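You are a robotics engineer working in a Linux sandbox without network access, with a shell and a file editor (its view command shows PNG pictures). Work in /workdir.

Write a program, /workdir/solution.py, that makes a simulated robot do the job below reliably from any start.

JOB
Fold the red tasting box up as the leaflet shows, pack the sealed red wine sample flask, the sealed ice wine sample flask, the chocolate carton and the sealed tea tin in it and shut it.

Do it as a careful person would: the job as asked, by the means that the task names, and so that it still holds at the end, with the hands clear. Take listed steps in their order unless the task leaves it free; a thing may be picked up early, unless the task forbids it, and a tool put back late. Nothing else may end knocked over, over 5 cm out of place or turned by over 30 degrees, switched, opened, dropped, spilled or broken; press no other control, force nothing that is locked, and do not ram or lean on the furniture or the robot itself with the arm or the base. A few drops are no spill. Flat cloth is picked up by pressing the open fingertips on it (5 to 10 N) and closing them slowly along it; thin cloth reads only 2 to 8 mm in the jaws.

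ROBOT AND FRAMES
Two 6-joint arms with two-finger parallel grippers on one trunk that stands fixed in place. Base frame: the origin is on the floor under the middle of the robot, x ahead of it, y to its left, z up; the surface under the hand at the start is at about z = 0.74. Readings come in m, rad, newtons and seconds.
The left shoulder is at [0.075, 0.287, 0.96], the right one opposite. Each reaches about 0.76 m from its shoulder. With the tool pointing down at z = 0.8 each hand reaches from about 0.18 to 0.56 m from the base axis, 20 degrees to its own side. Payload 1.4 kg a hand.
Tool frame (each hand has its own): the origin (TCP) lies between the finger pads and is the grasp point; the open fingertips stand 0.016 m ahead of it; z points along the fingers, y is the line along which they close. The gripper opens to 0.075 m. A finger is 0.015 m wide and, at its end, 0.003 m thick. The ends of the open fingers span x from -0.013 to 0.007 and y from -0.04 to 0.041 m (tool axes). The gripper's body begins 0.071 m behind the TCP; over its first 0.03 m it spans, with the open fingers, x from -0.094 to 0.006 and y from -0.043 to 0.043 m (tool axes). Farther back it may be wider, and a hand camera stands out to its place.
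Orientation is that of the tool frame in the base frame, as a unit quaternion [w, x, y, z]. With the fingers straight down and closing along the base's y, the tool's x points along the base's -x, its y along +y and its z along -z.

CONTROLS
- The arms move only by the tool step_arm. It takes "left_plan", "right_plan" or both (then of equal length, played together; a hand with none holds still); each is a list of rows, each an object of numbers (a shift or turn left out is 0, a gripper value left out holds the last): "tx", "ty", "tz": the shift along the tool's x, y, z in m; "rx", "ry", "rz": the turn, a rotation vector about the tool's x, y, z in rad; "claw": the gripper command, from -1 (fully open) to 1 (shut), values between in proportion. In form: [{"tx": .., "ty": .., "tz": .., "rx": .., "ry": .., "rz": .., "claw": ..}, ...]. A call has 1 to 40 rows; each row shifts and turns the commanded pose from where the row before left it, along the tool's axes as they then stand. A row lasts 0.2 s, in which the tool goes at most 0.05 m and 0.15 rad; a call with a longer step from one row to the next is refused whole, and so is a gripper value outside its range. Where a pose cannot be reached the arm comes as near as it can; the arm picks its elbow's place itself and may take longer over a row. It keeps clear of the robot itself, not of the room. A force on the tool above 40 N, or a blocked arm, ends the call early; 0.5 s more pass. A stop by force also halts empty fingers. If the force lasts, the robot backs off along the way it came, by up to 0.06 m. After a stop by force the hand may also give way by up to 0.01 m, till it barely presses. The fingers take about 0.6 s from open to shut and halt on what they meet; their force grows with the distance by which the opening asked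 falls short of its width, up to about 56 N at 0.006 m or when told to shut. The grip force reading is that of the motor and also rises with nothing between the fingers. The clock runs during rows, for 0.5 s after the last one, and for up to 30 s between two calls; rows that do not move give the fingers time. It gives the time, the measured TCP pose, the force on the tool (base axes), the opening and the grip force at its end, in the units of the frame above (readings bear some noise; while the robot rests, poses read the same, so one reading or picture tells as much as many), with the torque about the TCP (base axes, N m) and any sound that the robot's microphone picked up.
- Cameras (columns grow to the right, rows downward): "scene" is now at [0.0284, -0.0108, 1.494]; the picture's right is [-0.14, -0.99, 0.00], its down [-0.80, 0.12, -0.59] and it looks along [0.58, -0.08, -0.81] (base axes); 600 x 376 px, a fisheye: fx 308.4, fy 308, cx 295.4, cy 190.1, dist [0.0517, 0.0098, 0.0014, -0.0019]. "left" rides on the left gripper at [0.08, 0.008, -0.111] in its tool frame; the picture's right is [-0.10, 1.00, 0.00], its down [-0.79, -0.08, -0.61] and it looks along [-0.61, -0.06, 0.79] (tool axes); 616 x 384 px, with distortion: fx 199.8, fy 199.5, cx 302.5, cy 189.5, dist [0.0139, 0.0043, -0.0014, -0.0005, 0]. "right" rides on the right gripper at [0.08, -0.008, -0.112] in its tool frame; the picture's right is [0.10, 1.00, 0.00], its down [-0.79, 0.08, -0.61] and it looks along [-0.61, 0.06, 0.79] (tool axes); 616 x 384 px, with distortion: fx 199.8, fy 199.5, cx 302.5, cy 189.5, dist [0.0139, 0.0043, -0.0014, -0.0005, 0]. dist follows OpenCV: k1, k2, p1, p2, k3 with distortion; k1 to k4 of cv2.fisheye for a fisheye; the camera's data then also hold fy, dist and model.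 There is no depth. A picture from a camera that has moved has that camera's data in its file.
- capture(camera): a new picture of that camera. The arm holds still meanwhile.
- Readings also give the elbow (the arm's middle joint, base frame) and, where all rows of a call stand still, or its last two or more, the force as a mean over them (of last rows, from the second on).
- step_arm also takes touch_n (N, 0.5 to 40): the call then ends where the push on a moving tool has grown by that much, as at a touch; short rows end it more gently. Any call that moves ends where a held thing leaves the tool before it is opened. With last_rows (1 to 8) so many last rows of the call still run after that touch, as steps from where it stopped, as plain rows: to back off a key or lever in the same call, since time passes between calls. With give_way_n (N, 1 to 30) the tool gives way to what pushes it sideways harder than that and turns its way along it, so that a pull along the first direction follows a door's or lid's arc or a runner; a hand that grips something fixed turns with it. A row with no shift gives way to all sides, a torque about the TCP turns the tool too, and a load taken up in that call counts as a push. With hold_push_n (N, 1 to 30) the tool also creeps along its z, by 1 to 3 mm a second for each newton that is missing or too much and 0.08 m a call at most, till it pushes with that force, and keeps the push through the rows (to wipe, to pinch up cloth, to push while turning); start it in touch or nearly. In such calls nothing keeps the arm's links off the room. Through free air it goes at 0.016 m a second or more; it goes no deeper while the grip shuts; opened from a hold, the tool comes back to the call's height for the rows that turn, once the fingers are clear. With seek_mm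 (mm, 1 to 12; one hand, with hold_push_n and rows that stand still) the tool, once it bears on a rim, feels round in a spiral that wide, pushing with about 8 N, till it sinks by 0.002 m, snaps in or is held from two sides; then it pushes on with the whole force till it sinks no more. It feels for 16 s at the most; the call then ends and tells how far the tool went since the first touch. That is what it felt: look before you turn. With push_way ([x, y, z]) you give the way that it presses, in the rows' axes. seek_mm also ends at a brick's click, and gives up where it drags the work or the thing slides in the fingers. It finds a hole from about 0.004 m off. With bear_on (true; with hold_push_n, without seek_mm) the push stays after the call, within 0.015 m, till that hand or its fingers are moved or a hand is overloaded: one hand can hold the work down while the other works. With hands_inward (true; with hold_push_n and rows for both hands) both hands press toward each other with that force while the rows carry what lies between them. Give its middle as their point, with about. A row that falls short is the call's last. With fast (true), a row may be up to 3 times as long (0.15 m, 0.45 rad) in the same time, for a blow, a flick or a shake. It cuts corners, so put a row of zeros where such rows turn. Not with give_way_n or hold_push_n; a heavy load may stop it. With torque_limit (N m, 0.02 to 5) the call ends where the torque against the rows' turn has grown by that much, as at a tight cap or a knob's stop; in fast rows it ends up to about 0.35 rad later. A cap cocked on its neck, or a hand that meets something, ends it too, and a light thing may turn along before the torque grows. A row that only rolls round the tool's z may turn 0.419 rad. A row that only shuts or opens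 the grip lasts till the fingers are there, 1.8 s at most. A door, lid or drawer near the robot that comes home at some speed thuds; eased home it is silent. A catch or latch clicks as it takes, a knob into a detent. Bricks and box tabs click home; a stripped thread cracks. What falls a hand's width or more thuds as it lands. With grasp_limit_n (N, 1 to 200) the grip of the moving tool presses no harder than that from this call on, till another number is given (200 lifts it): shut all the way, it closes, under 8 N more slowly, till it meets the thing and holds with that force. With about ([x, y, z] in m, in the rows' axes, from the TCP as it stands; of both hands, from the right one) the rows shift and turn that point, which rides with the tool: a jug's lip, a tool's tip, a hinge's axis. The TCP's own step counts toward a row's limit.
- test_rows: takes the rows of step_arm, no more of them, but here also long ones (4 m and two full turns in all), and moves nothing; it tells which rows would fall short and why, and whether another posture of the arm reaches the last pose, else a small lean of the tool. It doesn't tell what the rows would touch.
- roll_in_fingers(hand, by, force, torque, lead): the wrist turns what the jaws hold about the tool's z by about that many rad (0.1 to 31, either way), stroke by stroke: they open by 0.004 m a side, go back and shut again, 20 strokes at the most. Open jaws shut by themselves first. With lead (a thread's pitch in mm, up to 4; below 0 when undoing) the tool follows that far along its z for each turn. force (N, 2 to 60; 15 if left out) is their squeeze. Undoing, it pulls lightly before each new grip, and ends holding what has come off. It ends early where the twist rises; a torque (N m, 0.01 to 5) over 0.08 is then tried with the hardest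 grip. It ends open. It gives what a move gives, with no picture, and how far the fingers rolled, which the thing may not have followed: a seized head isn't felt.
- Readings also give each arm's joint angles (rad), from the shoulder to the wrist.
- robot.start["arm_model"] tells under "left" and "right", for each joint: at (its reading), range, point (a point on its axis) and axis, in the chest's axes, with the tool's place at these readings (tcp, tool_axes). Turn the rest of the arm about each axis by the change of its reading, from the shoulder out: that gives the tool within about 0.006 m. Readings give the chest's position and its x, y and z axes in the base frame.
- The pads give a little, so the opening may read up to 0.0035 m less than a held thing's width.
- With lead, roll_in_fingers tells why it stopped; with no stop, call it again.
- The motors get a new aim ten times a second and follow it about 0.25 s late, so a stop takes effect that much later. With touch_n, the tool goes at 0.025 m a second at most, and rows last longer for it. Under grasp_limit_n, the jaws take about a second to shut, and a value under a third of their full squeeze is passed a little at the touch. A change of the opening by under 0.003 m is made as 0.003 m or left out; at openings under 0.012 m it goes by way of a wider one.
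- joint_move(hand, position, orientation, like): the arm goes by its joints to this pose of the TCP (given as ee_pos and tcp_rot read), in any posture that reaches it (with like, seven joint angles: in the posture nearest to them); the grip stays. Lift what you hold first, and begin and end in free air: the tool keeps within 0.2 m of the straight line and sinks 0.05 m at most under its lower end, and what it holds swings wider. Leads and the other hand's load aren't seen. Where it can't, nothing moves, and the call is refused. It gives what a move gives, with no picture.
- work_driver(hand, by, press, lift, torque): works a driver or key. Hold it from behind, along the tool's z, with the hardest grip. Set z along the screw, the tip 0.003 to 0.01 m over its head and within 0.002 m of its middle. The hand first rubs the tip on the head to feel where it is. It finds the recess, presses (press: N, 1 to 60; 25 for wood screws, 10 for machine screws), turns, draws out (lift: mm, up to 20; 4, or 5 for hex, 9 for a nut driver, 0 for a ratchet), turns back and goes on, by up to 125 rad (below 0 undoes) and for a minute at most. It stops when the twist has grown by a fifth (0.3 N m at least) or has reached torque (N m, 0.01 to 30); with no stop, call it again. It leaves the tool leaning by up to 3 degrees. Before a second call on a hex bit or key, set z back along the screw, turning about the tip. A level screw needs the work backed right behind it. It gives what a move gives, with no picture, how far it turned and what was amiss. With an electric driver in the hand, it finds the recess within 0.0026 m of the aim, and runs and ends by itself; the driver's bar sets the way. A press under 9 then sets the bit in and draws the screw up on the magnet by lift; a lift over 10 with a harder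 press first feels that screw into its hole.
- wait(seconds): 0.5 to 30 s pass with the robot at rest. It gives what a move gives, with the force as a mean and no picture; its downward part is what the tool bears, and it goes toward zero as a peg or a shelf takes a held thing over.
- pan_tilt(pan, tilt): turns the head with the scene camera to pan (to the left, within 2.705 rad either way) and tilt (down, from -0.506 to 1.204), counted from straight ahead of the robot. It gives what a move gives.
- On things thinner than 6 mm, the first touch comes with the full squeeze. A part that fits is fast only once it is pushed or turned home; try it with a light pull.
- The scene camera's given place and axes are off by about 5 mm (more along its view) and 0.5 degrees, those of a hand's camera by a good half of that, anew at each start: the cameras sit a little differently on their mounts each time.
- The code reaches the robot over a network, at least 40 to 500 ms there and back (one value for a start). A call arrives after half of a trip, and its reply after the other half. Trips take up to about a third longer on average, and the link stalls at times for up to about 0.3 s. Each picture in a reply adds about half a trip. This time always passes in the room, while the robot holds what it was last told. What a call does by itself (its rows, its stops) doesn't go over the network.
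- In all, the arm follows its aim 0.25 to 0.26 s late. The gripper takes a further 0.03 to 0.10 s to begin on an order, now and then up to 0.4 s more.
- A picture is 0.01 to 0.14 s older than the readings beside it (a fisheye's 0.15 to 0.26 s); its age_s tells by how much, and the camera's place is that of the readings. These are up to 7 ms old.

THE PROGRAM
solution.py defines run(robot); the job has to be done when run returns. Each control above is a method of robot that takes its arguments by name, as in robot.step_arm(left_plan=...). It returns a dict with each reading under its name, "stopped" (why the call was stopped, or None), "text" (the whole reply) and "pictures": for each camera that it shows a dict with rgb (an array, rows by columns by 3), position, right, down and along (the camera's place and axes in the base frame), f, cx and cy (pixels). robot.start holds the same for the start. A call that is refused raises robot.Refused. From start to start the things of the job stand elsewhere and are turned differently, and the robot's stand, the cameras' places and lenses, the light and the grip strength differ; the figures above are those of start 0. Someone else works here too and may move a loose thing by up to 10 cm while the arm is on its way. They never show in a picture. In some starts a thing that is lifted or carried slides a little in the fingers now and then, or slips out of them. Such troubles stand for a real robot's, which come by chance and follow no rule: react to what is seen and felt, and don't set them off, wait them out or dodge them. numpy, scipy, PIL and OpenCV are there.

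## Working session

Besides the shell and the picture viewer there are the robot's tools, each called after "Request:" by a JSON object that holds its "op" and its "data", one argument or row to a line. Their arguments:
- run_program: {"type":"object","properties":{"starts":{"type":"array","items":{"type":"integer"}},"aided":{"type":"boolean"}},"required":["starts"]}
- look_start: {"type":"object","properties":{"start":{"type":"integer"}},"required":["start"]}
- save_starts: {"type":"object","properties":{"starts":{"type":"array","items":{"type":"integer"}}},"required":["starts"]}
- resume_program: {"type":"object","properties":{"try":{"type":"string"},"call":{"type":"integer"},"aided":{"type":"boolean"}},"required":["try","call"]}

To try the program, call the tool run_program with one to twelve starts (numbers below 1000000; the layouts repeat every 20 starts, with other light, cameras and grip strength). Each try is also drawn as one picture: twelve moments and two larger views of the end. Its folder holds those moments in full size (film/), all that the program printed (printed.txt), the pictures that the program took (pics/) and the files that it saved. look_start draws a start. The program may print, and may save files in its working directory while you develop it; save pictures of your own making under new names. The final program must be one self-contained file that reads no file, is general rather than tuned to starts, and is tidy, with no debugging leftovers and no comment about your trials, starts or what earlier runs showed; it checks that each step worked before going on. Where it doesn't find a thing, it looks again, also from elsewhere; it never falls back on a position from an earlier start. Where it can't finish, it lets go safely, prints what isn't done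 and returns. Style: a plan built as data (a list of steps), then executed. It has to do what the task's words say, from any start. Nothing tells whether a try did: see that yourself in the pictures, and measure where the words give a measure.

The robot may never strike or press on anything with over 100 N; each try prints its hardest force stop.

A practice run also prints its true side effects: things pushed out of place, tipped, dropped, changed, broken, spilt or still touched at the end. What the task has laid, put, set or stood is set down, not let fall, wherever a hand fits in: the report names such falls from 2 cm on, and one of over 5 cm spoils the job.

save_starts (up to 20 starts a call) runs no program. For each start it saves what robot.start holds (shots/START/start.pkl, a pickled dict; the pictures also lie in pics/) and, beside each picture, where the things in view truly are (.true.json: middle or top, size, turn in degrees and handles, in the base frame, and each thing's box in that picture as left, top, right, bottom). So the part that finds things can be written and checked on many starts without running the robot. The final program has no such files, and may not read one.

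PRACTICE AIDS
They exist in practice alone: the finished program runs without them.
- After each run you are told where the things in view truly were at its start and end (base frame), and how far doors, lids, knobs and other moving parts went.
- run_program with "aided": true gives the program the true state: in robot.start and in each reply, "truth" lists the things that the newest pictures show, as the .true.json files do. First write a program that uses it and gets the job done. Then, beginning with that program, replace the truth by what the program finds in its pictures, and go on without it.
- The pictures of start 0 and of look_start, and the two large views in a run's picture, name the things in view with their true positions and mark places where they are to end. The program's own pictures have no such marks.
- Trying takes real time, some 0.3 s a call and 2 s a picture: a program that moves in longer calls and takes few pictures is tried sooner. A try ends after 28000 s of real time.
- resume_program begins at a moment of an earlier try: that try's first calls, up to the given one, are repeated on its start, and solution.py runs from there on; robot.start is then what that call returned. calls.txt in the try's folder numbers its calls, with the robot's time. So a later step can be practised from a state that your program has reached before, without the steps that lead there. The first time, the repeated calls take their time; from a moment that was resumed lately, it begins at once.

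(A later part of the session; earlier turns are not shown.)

```bash
cd /workdir; wc -l src/*.py
```

```text
   77 src/a_math.py
  119 src/b_arm.py
  125 src/c_box.py
  282 src/d_see.py
  124 src/d_things.py
  221 src/e_rig.py
  180 src/f_steps.py
  319 src/g_fold.py
  146 src/h_lid.py
  132 src/i_pack.py
  100 src/z_run.py
 1825 total
```

```bash
cd /workdir; cat src/a_math.py src/b_arm.py src/c_box.py
```

```text
"""Fold the red tasting box, pack the four samples in it and shut it.

Lengths are in mm, forces in N and angles in degrees, except for joint angles and rotation vectors (rad).
The box frame has its origin on the table under the middle of the box's floor, u toward the lid, v to the left.
"""
import re
from collections import namedtuple
from contextlib import suppress
from functools import partial

import cv2
import numpy as np
from scipy.spatial.distance import cdist
from scipy.spatial.transform import Rotation

HANDS = ('left', 'right')
SIGN = {'left': 1, 'right': -1}
OTHER = {'left': 'right', 'right': 'left'}
TABLE = 740.0
U, V, UP = np.eye(3)
MIRROR = np.diag([1.0, -1.0, 1.0])


class Failed(Exception):
    """A step that cannot be done."""


class OutOfReach(Failed):
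    """A path that the arms cannot follow."""


def vec(*values):
    return np.array(values, float)


def norm(a):
    return float(np.linalg.norm(a))


def cos(degrees):
    return np.cos(np.radians(degrees))


def sin(degrees):
    return np.sin(np.radians(degrees))


def bearing(x, y):
    return np.degrees(np.arctan2(y, x))


def matrix(rotvec):
    return cv2.Rodrigues(np.array(rotvec, float))[0]


def rotvec(R):
    return Rotation.from_matrix(R).as_rotvec()


def turn(axis, degrees):
    return matrix(np.radians(degrees) * np.asarray(axis))


def down(yaw=0, pitch=0, roll=0):
    """Tool axes. At zero the fingers point down, with the camera toward the robot; a negative pitch leans the
    hand toward its camera, a negative roll to the camera's left."""
    return turn(UP, yaw) @ turn(V, pitch) @ turn(U, roll) @ np.diag([-1.0, 1.0, -1.0])


def mirrored(hand, a):
    """A point or tool axes, given for the left hand, for this hand."""
    a = np.array(a, float)
    if hand == 'left':
        return a
    return MIRROR @ a @ MIRROR if a.ndim == 2 else MIRROR @ a


# ---------------------------------------------------------------- the arms

JOINTS = [0, 1, 3, 4, 5, 6]
TIP = 16.0
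OPEN = 75.0
SHELF_X, SHELF_Z = 168, 865
STIFFNESS = 1000 * vec(75, 70, 75, 12, 11, 10)
# Spread of the errors of an arm: joint zeros, base shift and turn, sag, backlash, camera shift and turn.
ARM_SPREAD = np.repeat([0.02, 0.05, 6, 0.015, 0.003, 0.01, 0.005, 2, 0.004], [3, 3, 3, 3, 2, 2, 2, 3, 3])


def finger_balls():
    balls = []
    for back, radius in ((3, 2), (9, 2.5), (16, 3.2), (24, 4.4), (33, 6), (44, 9), (56, 12.5), (68, 14)):
        width = 12.5 + 0.85 * back + 1.4 * max(0, back - 50)
        for x in np.linspace(6 - radius, 6 - width + radius, int(width / (1.6 * radius + 1)) + 1):
            balls.append((x, radius, -back, radius))
    return np.array(balls)


FINGER = finger_balls()
PALM = np.array([(x, y, -91, 14) for x in (-6, -31, -57, -82) for y in (-34, -11, 11, 34)]
                + [(-44, 0, -back, 30) for back in (120, 145, 170, 190)] + [(-82, 0, -115, 18)]
                + [(x, 0, -134, 7) for x in range(-10, 80, 12)] + [(88, 0, -135, 20)], float)


def clearance(one, other):
    """The gap between two arms, each given by its balls as they truly lie and as they are commanded."""
    return min((cdist(a[:, :3], b[:, :3]) - a[:, 3:] - b[:, 3]).min() for a, b in zip(one, other))


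def shelf_clearance(balls):
    return (np.linalg.norm(np.maximum(balls[..., ::2] - [SHELF_X, SHELF_Z], 0), axis=-1) - balls[..., 3]).min()


class Arm:
    """Kinematics of one arm, up to the point between its fingertips."""

    def __init__(self, model, chest):
        self.zero = np.array(model['at'])[JOINTS]
        self.limits = np.array(model['range'])[JOINTS]
        self.points = 1000 * (np.array(model['point'])[JOINTS] + chest)
        axes = np.array(model['axis'])[JOINTS]
        self.axes = axes / np.linalg.norm(axes, axis=1)[:, None]
        self.tool = Rotation.from_matrix(np.array(model['tool_axes']).T).as_matrix()
        self.tip = 1000 * (np.array(model['tcp']) + chest) + TIP * self.tool[:, 2]

    def pose(self, q):
        """The tip, the tool axes, and a point on and the direction of each joint's axis."""
        R, shift, points, axes = np.eye(3), np.zeros(3), [], []
        for point, axis, angle in zip(self.points, self.axes, q - self.zero):
            points.append(R @ point + shift)
            axes.append(R @ axis)
            step = matrix(axis * angle)
            shift = shift + R @ (point - step @ point)
            R = R @ step
        return R @ self.tip + shift, R @ self.tool, np.array(points), np.array(axes)

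    def jacobian(self, q):
        tip, R, points, axes = self.pose(q)
        return tip, R, np.vstack([np.cross(axes, tip - points).T, axes.T])

    def pressing(self, q, wrench):
        """The command under which the soft joints, held at q, press with this force and torque."""
        return q + self.jacobian(q)[2].T @ wrench / STIFFNESS

    def solve(self, tip, R, q):
        """The joint angles near q for this pose, and by how much they miss it."""
        for _ in range(40):
            at, axes, J = self.jacobian(q)
            miss = np.r_[tip - at, 200 * rotvec(R @ axes.T)]
            if norm(miss) < 0.02:
                break
            J[3:] *= 200
            step = J.T @ np.linalg.solve(J @ J.T + 10 * np.eye(6), miss)
            q = q + step * min(1, 0.4 / np.abs(step).max())
        return q, norm(miss)

    def posture(self, tip, R):
        """The joint angles for a pose with the elbow up and the wrist not flipped."""
        q = vec(0.6, 0.6, 1.7, 0.7, 1.57, 0)
        q[5] = np.radians(bearing(*(self.pose(q)[1].T @ R[:, 0])[:2])) * np.sign(self.axes[5] @ self.tool[:, 2])
        q = self.solve(tip, R, q)[0]
        q[5] = (q[5] + np.pi) % (2 * np.pi) - np.pi
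        return q

    def room(self, q):
        """How far the joints are from their stops."""
        return min((q - self.limits[:, 0]).min(), (self.limits[:, 1] - q).min())

    def error_effects(self, q):
        """The pose as read, and the shift and turn at the tip that each error of ARM_SPREAD brings."""
        tip, R, points, axes = self.pose(q)
        J = np.vstack([np.cross(axes, tip - points).T, axes.T])
        load = np.zeros(6)
        for mass, middle, last in ((1.4, points[1:3].mean(0), 1), (1.0, points[2:4].mean(0), 2),
                                   (0.8, points[4], 3), (0.7, points[5] + 40 * R[:, 2], 5)):
            load[:last + 1] -= 0.0098 * mass * np.cross(axes, middle - points)[:last + 1, 2]
        eye, nil = np.eye(3), np.zeros((3, 3))
        base = np.block([[eye, np.cross(eye, tip - points[0]).T], [nil, eye]])
        mount = np.block([[R, np.cross(R.T, R @ vec(-80, 0, 127)).T], [nil, R]])
        return tip, R, np.hstack([J, base, (J * load)[:, 1:5], (J * np.tanh(load / 0.05))[:, 3:5], mount])

    def balls(self, q, width):
        """Balls (x, y, z, radius) that fill the fingers, the hand and the arm."""
        tip, R, points, axes = self.pose(q)
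        finger = FINGER + [0, width / 2, 0, 0]
        hand = np.vstack([finger, finger * [1, -1, 1, 1], PALM])
        hand[:, :3] = hand[:, :3] @ R.T + tip
        wrist = points[5] - 35.3 * R[:, 2]
        out = (points[4] - wrist) / norm(points[4] - wrist)
        elbow = points[2] + np.cross(points[3] - points[2], axes[2]) * 0.2
        links = [(wrist + out * d, 33) for d in (45, 75)] + [((wrist + points[3]) / 2 + out * 35, 30)]
        links += [(points[3] + axes[3] * d, 36) for d in (-15, 15)] + [(points[2], 55)]
        links += [(elbow + (points[3] - elbow) * t, 34) for t in np.linspace(0.1, 0.9, 7)]
        links += [(points[1] + (points[2] - points[1]) * t, 40) for t in np.linspace(0, 0.8, 6)]
        return np.vstack([hand, [np.r_[middle, radius] for middle, radius in links]])


# ---------------------------------------------------------------- the box

CARD = 1.6
# A panel of the flat blank: what it hangs on, a point of its crease, the way out from the crease, its outline
# (which begins and ends at that crease) and those sides of the outline where further panels hang on it.
Panel = namedtuple('Panel', 'parent hinge out outline creases')


def blank():
    def both(half):
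        return half + [(u, -v) for u, v in half[::-1]]

    panels = {
        'floor': (None, (0, 0), (1, 0), both([(-65, 106), (65, 106)]), (0, 1, 2)),
        'front wall': ('floor', (-65, 0), (-1, 0), both([(-65, 106), (-117, 106)]), (1,)),
        'wall top': ('front wall', (-117, 0), (-1, 0), both([(-117, 104), (-121, 104)]), (1,)),
        'inner wall': ('wall top', (-121, 0), (-1, 0), both([(-121, 103.6), (-171.5, 100.8), (-171.5, 76),
                                                             (-173.5, 75), (-173.5, 41), (-171.5, 40)]), ()),
        'back wall': ('floor', (65, 0), (1, 0), both([(65, 106), (117, 106)]), (1,)),
        'lid': ('back wall', (117, 0), (1, 0), both([(117, 102), (238.2, 102)]), (0, 1, 2)),
        'tuck': ('lid', (238.2, 0), (1, 0), both([(238.2, 98.1), (283.2, 86)]), ())}
    for side, s in SIGN.items():
        for name, parent, hinge, out, outline, creases in (
                ('side', 'floor', (0, 106), (0, 1), [(-62.5, 106), (-62.5, 157.2), (62.5, 157.2), (62.5, 106)], (0, 2)),
                ('front ear', side + ' side', (-62.5, 130), (-1, 0),
                 [(-62.5, 157.2), (-102, 156.2), (-121.7, 146.3), (-121.7, 108), (-62.5, 108)], ()),
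                ('back ear', side + ' side', (62.5, 130), (1, 0),
                 [(62.5, 157.2), (99.8, 156.1), (119.3, 146.1), (119.3, 108), (62.5, 108)], ()),
                ('wing', 'lid', (170, 102), (0, 1),
                 [(120.9, 102), (127.3, 118.2), (142.7, 132.1), (170.2, 147.1), (216.3, 147), (234.1, 102)], ())):
            panels[f'{side} {name}'] = (parent, vec(1, s) * hinge, vec(1, s) * out, vec(1, s) * outline, creases)
    return {name: Panel(parent, vec(*hinge, 0), vec(*out, 0), np.pad(np.array(outline, float), ((0, 0), (0, 1))), creases)
            for name, (parent, hinge, out, outline, creases) in panels.items()}


PANELS = blank()
CREASES = list(PANELS)[1:]
# The angles at which each crease may be found; the lid's and the inner wall's together with those that carry them.
POSTURES = {crease: [{crease: angle} for angle in range(0, 97, 4)] for crease in CREASES}
POSTURES['lid'] = [{'back wall': back, 'lid': lid} for back in range(30, 91, 6) for lid in range(-6, 91, 6)
                   if back > 80 or back + lid < 125]
POSTURES['inner wall'] = [{'front wall': wall, 'wall top': roll, 'inner wall': roll}
                          for wall in range(36, 91, 6) for roll in range(0, 91, 6)]


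def placed(angles):
    """For each panel, the turn and shift that take it from the flat blank to its place in the box frame."""
    places = {'floor': (np.eye(3), UP * CARD / 2)}
    for name in CREASES:
        panel = PANELS[name]
        R, shift = places[panel.parent]
        fold = turn(np.cross(panel.out, UP), angles.get(name, 0))
        places[name] = (R @ fold, shift + R @ (panel.hinge - fold @ panel.hinge))
    return places


def lineage(name):
    """The creases between a panel and the floor."""
    return [name] + lineage(PANELS[name].parent) if name in CREASES else []


def bounds(outline):
    """Outward normals and offsets of the sides of an outline's convex hull."""
    hull = cv2.convexHull(outline[:, :2].astype(np.float32))[:, 0].astype(float)
    along = np.roll(hull, -1, 0) - hull
    normals = np.c_[along[:, 1], -along[:, 0]] / np.linalg.norm(along, axis=1)[:, None]
    return normals, (hull * normals).sum(1)


BOUNDS = {name: bounds(panel.outline) for name, panel in PANELS.items()}


def beyond(name, points):
    """How far points, given as on the flat blank, lie outside a panel's outline."""
    normals, offsets = BOUNDS[name]
    return (points[:, :2] @ normals.T - offsets).max(1)


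def card_clearance(angles, balls):
    """The gap between the card and some balls."""
    gaps = []
    for name, (R, shift) in placed(angles).items():
        flat = (balls[:, :3] - shift) @ R
        gaps.append(np.hypot(np.maximum(beyond(name, flat), 0), flat[:, 2]) - balls[:, 3])
    return np.min(gaps)


def rim_samples(spacing=4):
    """Points along the panels' outlines: panel, place, outward direction and whether the card is cut there."""
    samples = []
    for index, panel in enumerate(PANELS.values()):
        ends = np.roll(panel.outline, -1, 0)
        sense = np.sign(np.cross(panel.outline, ends)[:, 2].sum())
        for side, (a, b) in enumerate(zip(panel.outline, ends)):
            count = int(norm(b - a) / spacing - 0.5)
            cut = side not in panel.creases and side < len(ends) - 1
            samples += [(index, a + (b - a) * (k + 1) / (count + 1), sense * np.cross(b - a, UP) / norm(b - a), cut)
                        for k in range(count)]
    return [np.array(column) for column in zip(*samples)]


def face_samples(spacing=14):
    """Points spread over the panels: panel and place."""
    grid = np.mgrid[-175:290:spacing, -154:160:spacing, 0:1].reshape(3, -1).T.astype(float)
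    inside = [grid[beyond(name, grid) < 0] for name in PANELS]
    return np.repeat(np.arange(len(inside)), [len(part) for part in inside]), np.vstack(inside)


RIM_PANEL, RIM, RIM_OUT, RIM_CUT = rim_samples()
FACE_PANEL, FACE = face_samples()
SPACE = np.mgrid[-180:290:17, -160:161:20, 0:200:19].reshape(3, -1).T.astype(float)
MOVED_BY = np.array([[crease in lineage(name) for crease in CREASES] for name in PANELS])


def first_hit(places, eye, targets):
    """Where rays from the eye first meet the card, in parts of the way to their targets (infinite if never)."""
    first = np.full(len(targets), np.inf)
    for name, (R, shift) in places.items():
        start, rays = (eye - shift) @ R, (targets - eye) @ R
        part = -start[2] / np.where(np.abs(rays[:, 2]) < 1e-9, 1e-9, rays[:, 2])
        hit = (part > 0) & (beyond(name, start + part[:, None] * rays) < 0.5)
        first = np.where(hit, np.minimum(first, part), first)
    return first
```

```bash
cd /workdir; cat src/d_see.py src/d_things.py
```

```text
# ---------------------------------------------------------------- seeing the box

class View:
    """A picture with its camera's place and axes in the box frame."""

    def __init__(self, picture, eye, axes, box):
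        self.picture, self.eye, self.axes, self.box = picture, eye, axes, box

    def project(self, points):
        lens, k = self.picture, self.picture['dist']
        x, y, z = np.moveaxis((points - self.eye) @ self.axes, -1, 0)
        if lens['model'] == 'fisheye':
            r = np.hypot(x, y) + 1e-9
            angle = np.arctan2(r, z)
            scale = angle * np.polyval([k[3], k[2], k[1], k[0], 1], angle ** 2) / r
            x, y = x * scale, y * scale
        else:
            z = np.maximum(z, 0.3 * np.hypot(x, y) + 1e-6)
            a, b = x / z, y / z
            r2 = a * a + b * b
            scale = np.polyval([k[4], k[1], k[0], 1], r2)
            x = a * scale + 2 * k[2] * a * b + k[3] * (r2 + 2 * a * a)
            y = b * scale + k[2] * (r2 + 2 * b * b) + 2 * k[3] * a * b
        return np.stack([lens['f'] * x + lens['cx'], lens['fy'] * y + lens['cy']], -1)

    def shows(self, points, balls):
        """Which points are in the picture, and neither behind the robot's shelf nor behind these balls."""
        height, width = self.picture['rgb'].shape[:2]
        pixels = self.project(points)
        shown = (pixels > 4).all(-1) & (pixels < [width - 5, height - 5]).all(-1)
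        rays = points - self.eye
        reach = np.linalg.norm(rays, axis=-1)
        origin, axes = self.box
        to_shelf = vec(SHELF_X + 10, 0, SHELF_Z) - origin - axes @ self.eye
        if to_shelf[0] > 0:
            shown &= rays @ (np.cross(to_shelf, V) @ axes) > 0
        for middle, radius in zip(balls[:, :3] - self.eye, 1.15 * balls[:, 3] + 2):
            along = rays @ middle / reach
            shown &= (middle @ middle - along ** 2 > radius ** 2) | (along < 0) | (middle @ middle < 45 ** 2)
        return shown


def sample(image, pixels):
    flat = np.clip(pixels, -10, 2000).astype(np.float32)
    return cv2.remap(image, flat[..., 0], flat[..., 1], cv2.INTER_LINEAR, borderMode=cv2.BORDER_REPLICATE)


def redness(rgb):
    """Grows with the share of red card in a pixel; wood, cut edges and the robot give next to none."""
    return np.maximum(rgb[..., 0] - 1.3 * rgb[..., 1], 0)


def is_card(rgb):
    red, green, blue = np.moveaxis(rgb, -1, 0)
    return (green < 0.56 * red) & (green - blue < 0.3 * (red - blue)) & (red > 35)


def find_edges(rgb, pixels, normals, against_card, radius):
    """Look along the normals for the end of the red card, or for its cut edge where more card lies behind it.
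    Gives where one was found and how far out."""
    steps = np.arange(-radius - 2.5, radius + 2.6, 0.5)
    colours = sample(rgb, pixels[:, None] + steps[:, None] * normals[:, None])
    red, card = redness(colours), is_card(colours)
    inner, outer = card[:, :-10], card[:, 10:]
    fall = red[:, 4:-6] - red[:, 6:-4]
    dip = np.minimum(red[:, 1:-9], red[:, 9:-1]) - red[:, 5:-5]
    strength = np.maximum(np.where(against_card[:, None], dip, fall), 0)
    score = strength * (inner & (outer == against_card[:, None])) / (red[:, :-10] + 20)
    rows, best = np.arange(len(pixels)), score.argmax(1)
    near = np.clip(best[:, None] + np.arange(-3, 4), 0, score.shape[1] - 1)
    weights = strength[rows[:, None], near] + 1e-6
    return score[rows, best] > 0.12, (steps[5:-5][near] * weights).sum(1) / weights.sum(1)


class Belief:
    """A Kalman filter over the errors of arms and cameras, the box's place and the angles of its creases."""

    ERRORS = {'left': slice(0, 24), 'right': slice(24, 48), 'scene': slice(48, 54)}
    JITTER, PLACE, ANGLES = slice(54, 60), slice(60, 63), slice(63, None)

    def __init__(self, arms):
        self.arms = arms
        spread = np.r_[ARM_SPREAD, ARM_SPREAD, [6] * 3, [0.01] * 3, np.ones(9), [0.3] * len(CREASES)]
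        self.x, self.P = np.zeros(len(spread)), np.diag(spread ** 2)

    def assume(self, part, value, spread):
        """Start anew on a part of the state."""
        index = np.atleast_1d(np.arange(len(self.x))[part])
        self.x[index] = value
        self.P[index, :] = self.P[:, index] = 0
        self.P[index, index] = np.square(spread)

    def expect(self, crease, angle, spread=5):
        self.assume(self.ANGLES.start + CREASES.index(crease), angle, spread)

    def loosen(self, shift):
        """The box may have slid by about this much."""
        self.assume(self.PLACE, self.place, [shift, shift, shift / 2])

    @property
    def angles(self):
        return dict(zip(CREASES, self.x[self.ANGLES]))

    @property
    def place(self):
        """The box's x, y and yaw."""
        return self.x[self.PLACE].copy()

    @property
    def box(self):
        """Origin and axes of the box frame."""
        x, y, yaw = self.place
        return vec(x, y, TABLE), turn(UP, yaw)

    def error(self, hand, q):
        """The pose as read, and the shift and turn from there to the true one."""
        tip, R, effects = self.arms[hand].error_effects(q)
        twist = effects[:, :18] @ self.x[self.ERRORS[hand]][:18]
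        return tip, R, twist[:3], matrix(twist[3:])

    def tool(self, hand, q):
        """The true tip and tool axes."""
        tip, R, shift, twist = self.error(hand, q)
        return tip + shift, twist @ R

    def balls(self, hand, q, width):
        tip, _, shift, twist = self.error(hand, q)
        balls = self.arms[hand].balls(q, width)
        balls[:, :3] = (balls[:, :3] - tip) @ twist.T + tip + shift
        return balls

    def joints(self, hand, tip, R, q):
        """The joint readings near q at which the tool truly has this pose, and by how much they miss it."""
        for _ in range(2):
            shift, twist = self.error(hand, q)[2:]
            q, miss = self.arms[hand].solve(tip - shift, twist.T @ R, q)
        return q, miss

    def in_box(self, points):
        """Points or balls of the base frame, in the box frame."""
        origin, axes = self.box
        points = np.array(points, float)
        points[..., :3] = (points[..., :3] - origin) @ axes
        return points

    def view(self, shot):
        """The shot as a View, and how its camera shifts and turns in the box frame with the state."""
        picture, camera = shot.picture, shot.camera
        eye = 1000 * np.array(picture['position'])
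        pivot, _, effects = self.arms[camera].error_effects(shot.q[camera]) if camera in HANDS else (eye, 0, np.eye(6))
        H = np.zeros((6, len(self.x)))
        H[:, self.ERRORS[camera]], H[:, self.JITTER] = effects, np.eye(6)
        twist = H @ self.x
        lever = matrix(twist[3:]) @ (eye - pivot)
        origin, axes = self.box
        eye = pivot + twist[:3] + lever - origin
        H[:3] += np.cross(H[3:].T, lever).T
        H[:, self.PLACE] = -np.c_[np.eye(6)[:, :2], np.radians(np.r_[np.cross(UP, eye), UP])]
        camera_axes = np.array([picture[k] for k in ('right', 'down', 'along')]).T
        view = View(picture, eye @ axes, axes.T @ matrix(twist[3:]) @ camera_axes, self.box)
        return view, np.vstack([axes.T @ H[:3], axes.T @ H[3:]])

    def match(self, shot, radius):
        """Compare the rims that should show with the picture. Gives their panels, which were found, how many
        pixels off, and how they move in the picture with the state."""
        view, H = self.view(shot)
        places = placed(self.angles)
        turns, shifts = (np.array(column)[RIM_PANEL] for column in zip(*places.values()))
        points, out = np.einsum('nij,nj->ni', turns, RIM) + shifts, np.einsum('nij,nj->ni', turns, RIM_OUT)
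        face, reach = turns[:, :, 2], np.linalg.norm(points - view.eye, axis=1)
        rays = (points - view.eye) / reach[:, None]
        facing = (rays * face).sum(1)
        across = np.cross(np.cross(face, out), rays) * np.sign(facing)[:, None]
        across /= np.linalg.norm(across, axis=1)[:, None] + 1e-9
        pixel = (reach / view.picture['f'])[:, None]
        behind = [np.isfinite(first_hit(places, view.eye, points + across * (1 + n * pixel))) for n in (2, 5)]
        edge_shows = RIM_CUT & (-(rays * out).sum(1) * CARD > 0.4 * pixel[:, 0])
        use = (first_hit(places, view.eye, points) > 1 - 2 / reach) & (np.abs(facing) * 45 > 4 * pixel[:, 0])
        use &= (behind[0] == behind[1]) & (~behind[0] | (edge_shows & (points[:, 2] > 8)))
        use[use] = view.shows(points[use], self.in_box(shot.balls(self)))
        if not use.any():
            return RIM_PANEL[use], use[use], np.zeros(0), np.zeros((0, len(self.x)))
        points = (points - face * (np.sign(facing) * ~behind[0] * CARD / 2)[:, None])[use]
        pixels = view.project(points)
        slopes = np.stack([view.project(points + 0.1 * axis) - pixels for axis in np.eye(3)], -1) / 0.1
        normals = np.einsum('nij,nj->ni', slopes, np.cross(face, out)[use]) @ [[0, 1], [-1, 0]]
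        normals *= (np.sign(np.einsum('ni,nij,nj->n', normals, slopes, across[use]))
                    / np.linalg.norm(normals, axis=1))[:, None]
        found, off = find_edges(shot.rgb, pixels, normals, behind[0][use], radius)
        gain = np.einsum('ni,nij->nj', normals, slopes)
        J = -np.c_[gain, np.cross(points - view.eye, gain)] @ H
        for k, name in enumerate(CREASES):
            R, shift = places[name]
            swing = np.cross(R @ np.cross(PANELS[name].out, UP), points - R @ PANELS[name].hinge - shift)
            J[:, self.ANGLES.start + k] = np.radians((gain * swing).sum(1)) * MOVED_BY[RIM_PANEL[use], k]
        return RIM_PANEL[use], found, off, J

    def fit(self, shot, radius, guess):
        """Correct the state by a shot. Gives, for each panel, how many rim points should show and how many do."""
        self.assume(self.JITTER, 0, [0.5] * 3 + [0.003 if shot.camera in HANDS else 0.0005] * 3)
        before, prior, self.x = self.x, np.linalg.inv(self.P), guess
        while True:
            panels, found, off, J = self.match(shot, round(radius))
            step = np.zeros(len(before))
            for scale in (radius / 2, radius / 4, radius / 6, radius / 6):
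                weighted = J.T * (found / (1 + ((off - J @ step) / scale) ** 2))
                information = prior + weighted @ J
                step = np.linalg.solve(information, weighted @ off + prior @ (before - self.x))
            self.x = self.x + step
            if radius <= 3:
                break
            radius *= 0.65
        P = np.linalg.inv(information)
        self.P = (P + P.T) / 2
        agree = found & (np.abs(off - J @ step) < 1.3)
        return {name: (int((panels == k).sum()), int(agree[panels == k].sum())) for k, name in enumerate(PANELS)}

    def update(self, shot, radius, tries=8):
        """Fit a shot, from several first guesses if need be. A poor fit changes nothing and gives None."""
        x, P, best = self.x, self.P, (0, None)
        for guess in [x, *np.random.default_rng(0).multivariate_normal(x, P, tries - 1)]:
            self.x, self.P = x.copy(), P.copy()
            counts = self.fit(shot, radius, guess)
            expected, seen = np.sum(list(counts.values()), 0)
            if seen / (expected + 10) > best[0]:
                best = (seen / (expected + 10), counts, self.x, self.P)
            if best[0] > 0.85:
                break
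        counts, self.x, self.P = best[1:] if best[0] > 0.55 else (None, x, P)
        return counts

    def cover(self, shot, postures):
        """For each posture (angles of some creases), how much more red than else the box would cover in a shot."""
        view = self.view(shot)[0]
        points = SPACE[view.shows(SPACE, self.in_box(shot.balls(self)))]
        red = np.where(is_card(sample(shot.rgb, view.project(points)[None]))[0], 1, -1)
        return np.array([red @ np.isfinite(first_hit(placed({**self.angles, **posture}), view.eye, points))
                         for posture in postures])

    def revise(self, shots, postures):
        """Take on the posture that covers the red best, if it is far from the present one. Tells whether it was."""
        angles = self.angles
        change = np.array([max(abs(angles[crease] - a) for crease, a in posture.items()) for posture in postures])
        best = np.argmax(sum(self.cover(shot, postures) for shot in shots) - 0.1 * change)
        if change[best] > 12:
            for crease, angle in postures[best].items():
                self.expect(crease, angle, 7)
        return change[best] > 12

    def search(self, shot, span, turns):
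        """Move the box to where it covers the most red and the least else, within span and over these turns."""
        view, cell = self.view(shot)[0], 4
        half = 420 // cell
        ticks = cell * np.arange(-half - span // cell, half + span // cell + 1)
        ground = np.stack(np.meshgrid(ticks, ticks, [0.0], indexing='ij'), -1)[:, :, 0]
        red = np.where(is_card(sample(shot.rgb, view.project(ground))), 1, -1)
        red = cv2.blur((red * view.shows(ground, self.in_box(shot.balls(self)))).astype(np.float32), (3, 3))
        axes, shifts = (np.array(column)[FACE_PANEL] for column in zip(*placed(self.angles).values()))
        best = (-np.inf,)
        for yaw in turns:
            rays = (np.einsum('nij,nj->ni', axes, FACE) + shifts) @ turn(UP, yaw).T - view.eye
            cells = np.round((view.eye - rays * view.eye[2] / rays[:, 2:])[:, :2] / cell).astype(int) + half
            shape = np.zeros((2 * half + 1,) * 2, np.float32)
            shape[tuple(np.clip(cells, 0, 2 * half).T)] = 1
            shape = cv2.erode(cv2.dilate(shape, np.ones((7, 7))), np.ones((5, 5)))
            _, score, _, (column, row) = cv2.minMaxLoc(cv2.matchTemplate(red, shape, cv2.TM_CCORR))
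            best = max(best, (score, row - span // cell, column - span // cell, yaw))
        self.x[self.PLACE] += self.box[1] @ vec(best[1] * cell, best[2] * cell, best[3])
        self.loosen(10)


class Shot:
    """A picture with the joint readings and grip widths of its moment."""

    def __init__(self, camera, picture, q, widths):
        self.camera, self.picture, self.q, self.widths = camera, picture, q, widths
        self.rgb = picture['rgb'].astype(np.float32)

    def balls(self, belief):
        return np.vstack([belief.balls(hand, self.q[hand], self.widths[hand]) for hand in HANDS])


# ---------------------------------------------------------------- seeing the samples

# A sample: the hand that takes it; its body's length, width, height and corner radius; whether it is a flask, with
# a label and a cap; how its body, the ground round it and its label rank in some tints; and its berth in the box
# (u and v of its middle, and which way it lies).
Item = namedtuple('Item', 'hand length width height corner flask looks berth')
ITEMS = {'red wine flask': Item('left', 73, 40, 21, 4, True, {'light': (0, 0.9, 1), 'warm': (0, 1, 0)}, (3, 65, 0)),
         'ice wine flask': Item('left', 73, 40, 21, 4, True, {'blue': (0, 0.6, 1)}, (3, 16, 0)),
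         'chocolate carton': Item('right', 85, 45, 20, 1, False, {'light': (0, 1), 'warm': (0, 1)}, (-19, -51, 90)),
         'tea tin': Item('right', 50, 50, 22, 25, False, {'green': (1, 0)}, (33, -44, 0))}
CAP = 23
ALL_YAWS = range(0, 180, 12)
LIT_CARD = (150, 60, 50)


def ramp(value, low, high):
    return np.clip((value - low) / (high - low), 0, 1).astype(np.float32)


def tints(rgb):
    """Measures of colour, scaled so that a difference of one means next to nothing."""
    red, green, blue = np.moveaxis(rgb, -1, 0) + 12
    return {'light': np.log(red) / 0.2, 'warm': np.log(np.clip(red - blue, 25, 120) + 20) / 0.2,
            'blue': np.log(np.clip(blue / green, 0.35, 0.9)) / 0.1, 'green': np.log(np.clip(green / red, 0.85, 1.2)) / 0.07}


def outside(item, points):
    """How far points, given along and across a sample, lie outside its body."""
    over = np.abs(points[..., :2]) - vec(item.length, item.width) / 2 + item.corner
    return np.linalg.norm(np.maximum(over, 0), axis=-1) + np.minimum(over.max(-1), 0) - item.corner


def square(half, cell):
    """A level grid of points round the origin."""
    ticks = cell * np.arange(-(half // cell), half // cell + 1)
    return np.stack(np.meshgrid(ticks, ticks, [0.0], indexing='ij'), -1)[:, :, 0]


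def seen_at(belief, shot, points):
    """The colours that a shot has at points of the base frame, and which of these it shows."""
    view, points = belief.view(shot)[0], belief.in_box(points)
    return sample(shot.rgb, view.project(points)), view.shows(points, belief.in_box(shot.balls(belief)))


def away_from(outline, points):
    """How far points lie outside a convex outline that is given by its bounds."""
    normals, offsets = outline
    return (points[..., :2] @ normals.T - offsets).max(-1)


def survey_table(belief, shot):
    """The bounds of the table's top, and of what the leaflet takes up or hides of it."""
    def largest_patch(mask, least):
        mask = cv2.morphologyEx((mask & shown).astype(np.uint8), cv2.MORPH_OPEN, np.ones((least, least)))
        _, labels, stats, _ = cv2.connectedComponentsWithStats(mask)
        areas = np.r_[0, stats[1:, cv2.CC_STAT_AREA]]
        if areas.max() < 600:
            raise Failed('the table and the leaflet are not to be made out')
        return bounds(points[labels == areas.argmax()])

    points = vec(550, -100, TABLE) + square(600, 4)
    rgb, shown = seen_at(belief, shot, points)
    card = is_card(rgb)
    wood = np.median(rgb[shown & ~card & (np.abs(belief.in_box(points) - 50 * U) < 230).all(-1)], 0)
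    red, green, blue = np.moveaxis(rgb, -1, 0) + 1
    pale = blue / red > min(wood[2] / wood[0] + 0.25, 0.85)
    top = card | ((red > 0.75 * wood[0]) & (red - blue > 0.5 * (wood[0] - wood[2])))
    return largest_patch(top, 9), largest_patch(pale & (green > 0.75 * wood[1]) & (points[..., 0] > 500), 2)


def match_item(belief, shot, item, top, span, cell, yaws):
    """The score, x, y and yaw of the best match for a sample, within span of a point at the height of its top."""
    points = top + square(span + 66, cell)
    rgb, shown = seen_at(belief, shot, points)
    if not item.flask:
        rgb[(rgb[..., 1] < 0.42 * rgb[..., 0]) & (rgb[..., 0] > 20)] = LIT_CARD
    maps = tints(rgb)
    shown &= (away_from(belief.leaflet, points) > 30) & (away_from(belief.table, points) < 45)
    shown = (shown & ((maps['green'] < 1.3) | (rgb[..., 1] < 60) | ('green' in item.looks))).astype(np.float32)
    on_table = away_from(belief.table, top + square(span, cell)) < 12
    origin, axes = belief.box
    eye, patch, best = origin + axes @ belief.view(shot)[0].eye - top, square(66, cell), (0, *top[:2], 0)
    for yaw in yaws:
        R = turn(UP, yaw)
        body = np.min([outside(item, (patch + (patch - eye) * depth / eye[2]) @ R)
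                       for depth in np.linspace(2 * item.flask, item.height - 2 * item.flask, 3)], 0)
        inside = ramp(body, cell / 2, -cell / 2)
        label = ramp((np.abs(patch @ R)[..., :2] - [22.5, 15.5]).max(-1), cell / 2, -cell / 2) * item.flask
        parts = [inside - label, ramp(body, 9, 7) - inside] + [label] * item.flask

        def sums(image):
            return np.array([cv2.matchTemplate(image * shown, part / part.sum(), cv2.TM_CCORR) for part in parts])

        visible, score = np.maximum(sums(1), 0.05), 0
        for tint, ranks in item.looks.items():
            means, squares = sums(maps[tint]) / visible, sums(maps[tint] ** 2) / visible
            spread = np.sqrt(np.maximum(squares.mean(0) - means.mean(0) ** 2, 0) + 1)
            score = score + np.tensordot((ranks - np.mean(ranks)) / np.std(ranks), means, 1) / spread
        score *= on_table * ramp(visible.min(0), 0.3, 0.6) / len(parts) / len(item.looks)
        _, score, _, (column, row) = cv2.minMaxLoc(score)
        best = max(best, (score, *(top[:2] + cell * (vec(row, column) - span // cell)), yaw))
    return best


def cap_evidence(belief, shot, item, spot, lift):
    """Above 0 if a flask's cap seems to be at the end that its yaw points to, since that differs more from its flanks."""
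    patch = np.mgrid[44:58:2, -5:6:2, 0:1].reshape(3, -1).T
    contrast = []
    for yaw in (spot[2], spot[2] + 180):
        points = (patch + V * vec(0, 16, -16)[:, None, None]) @ turn(UP, yaw).T
        middle, *flanks = np.log(seen_at(belief, shot, points + vec(*spot[:2], TABLE + lift + item.height / 2))[0] + 10)
        contrast.append(np.min([np.abs(middle - flank).mean() + 3 * (middle - flank).std(-1).mean() for flank in flanks]))
    return contrast[0] - contrast[1]


def find_item(belief, shot, item, near, span, lift=0, yaws=ALL_YAWS):
    """The x, y and yaw of a sample's body and how sure that is, if the shot shows it within span of a place."""
    top = vec(*near[:2], TABLE + lift + item.height)
    is_round = item.length == item.width
    _, *top[:2], yaw = match_item(belief, shot, item, top, span, 3, [0] if is_round else yaws)
    score, *spot = match_item(belief, shot, item, top, 9, 1, [0] if is_round else yaw + np.arange(-12, 13, 1.5))
    return vec(*spot), score
```

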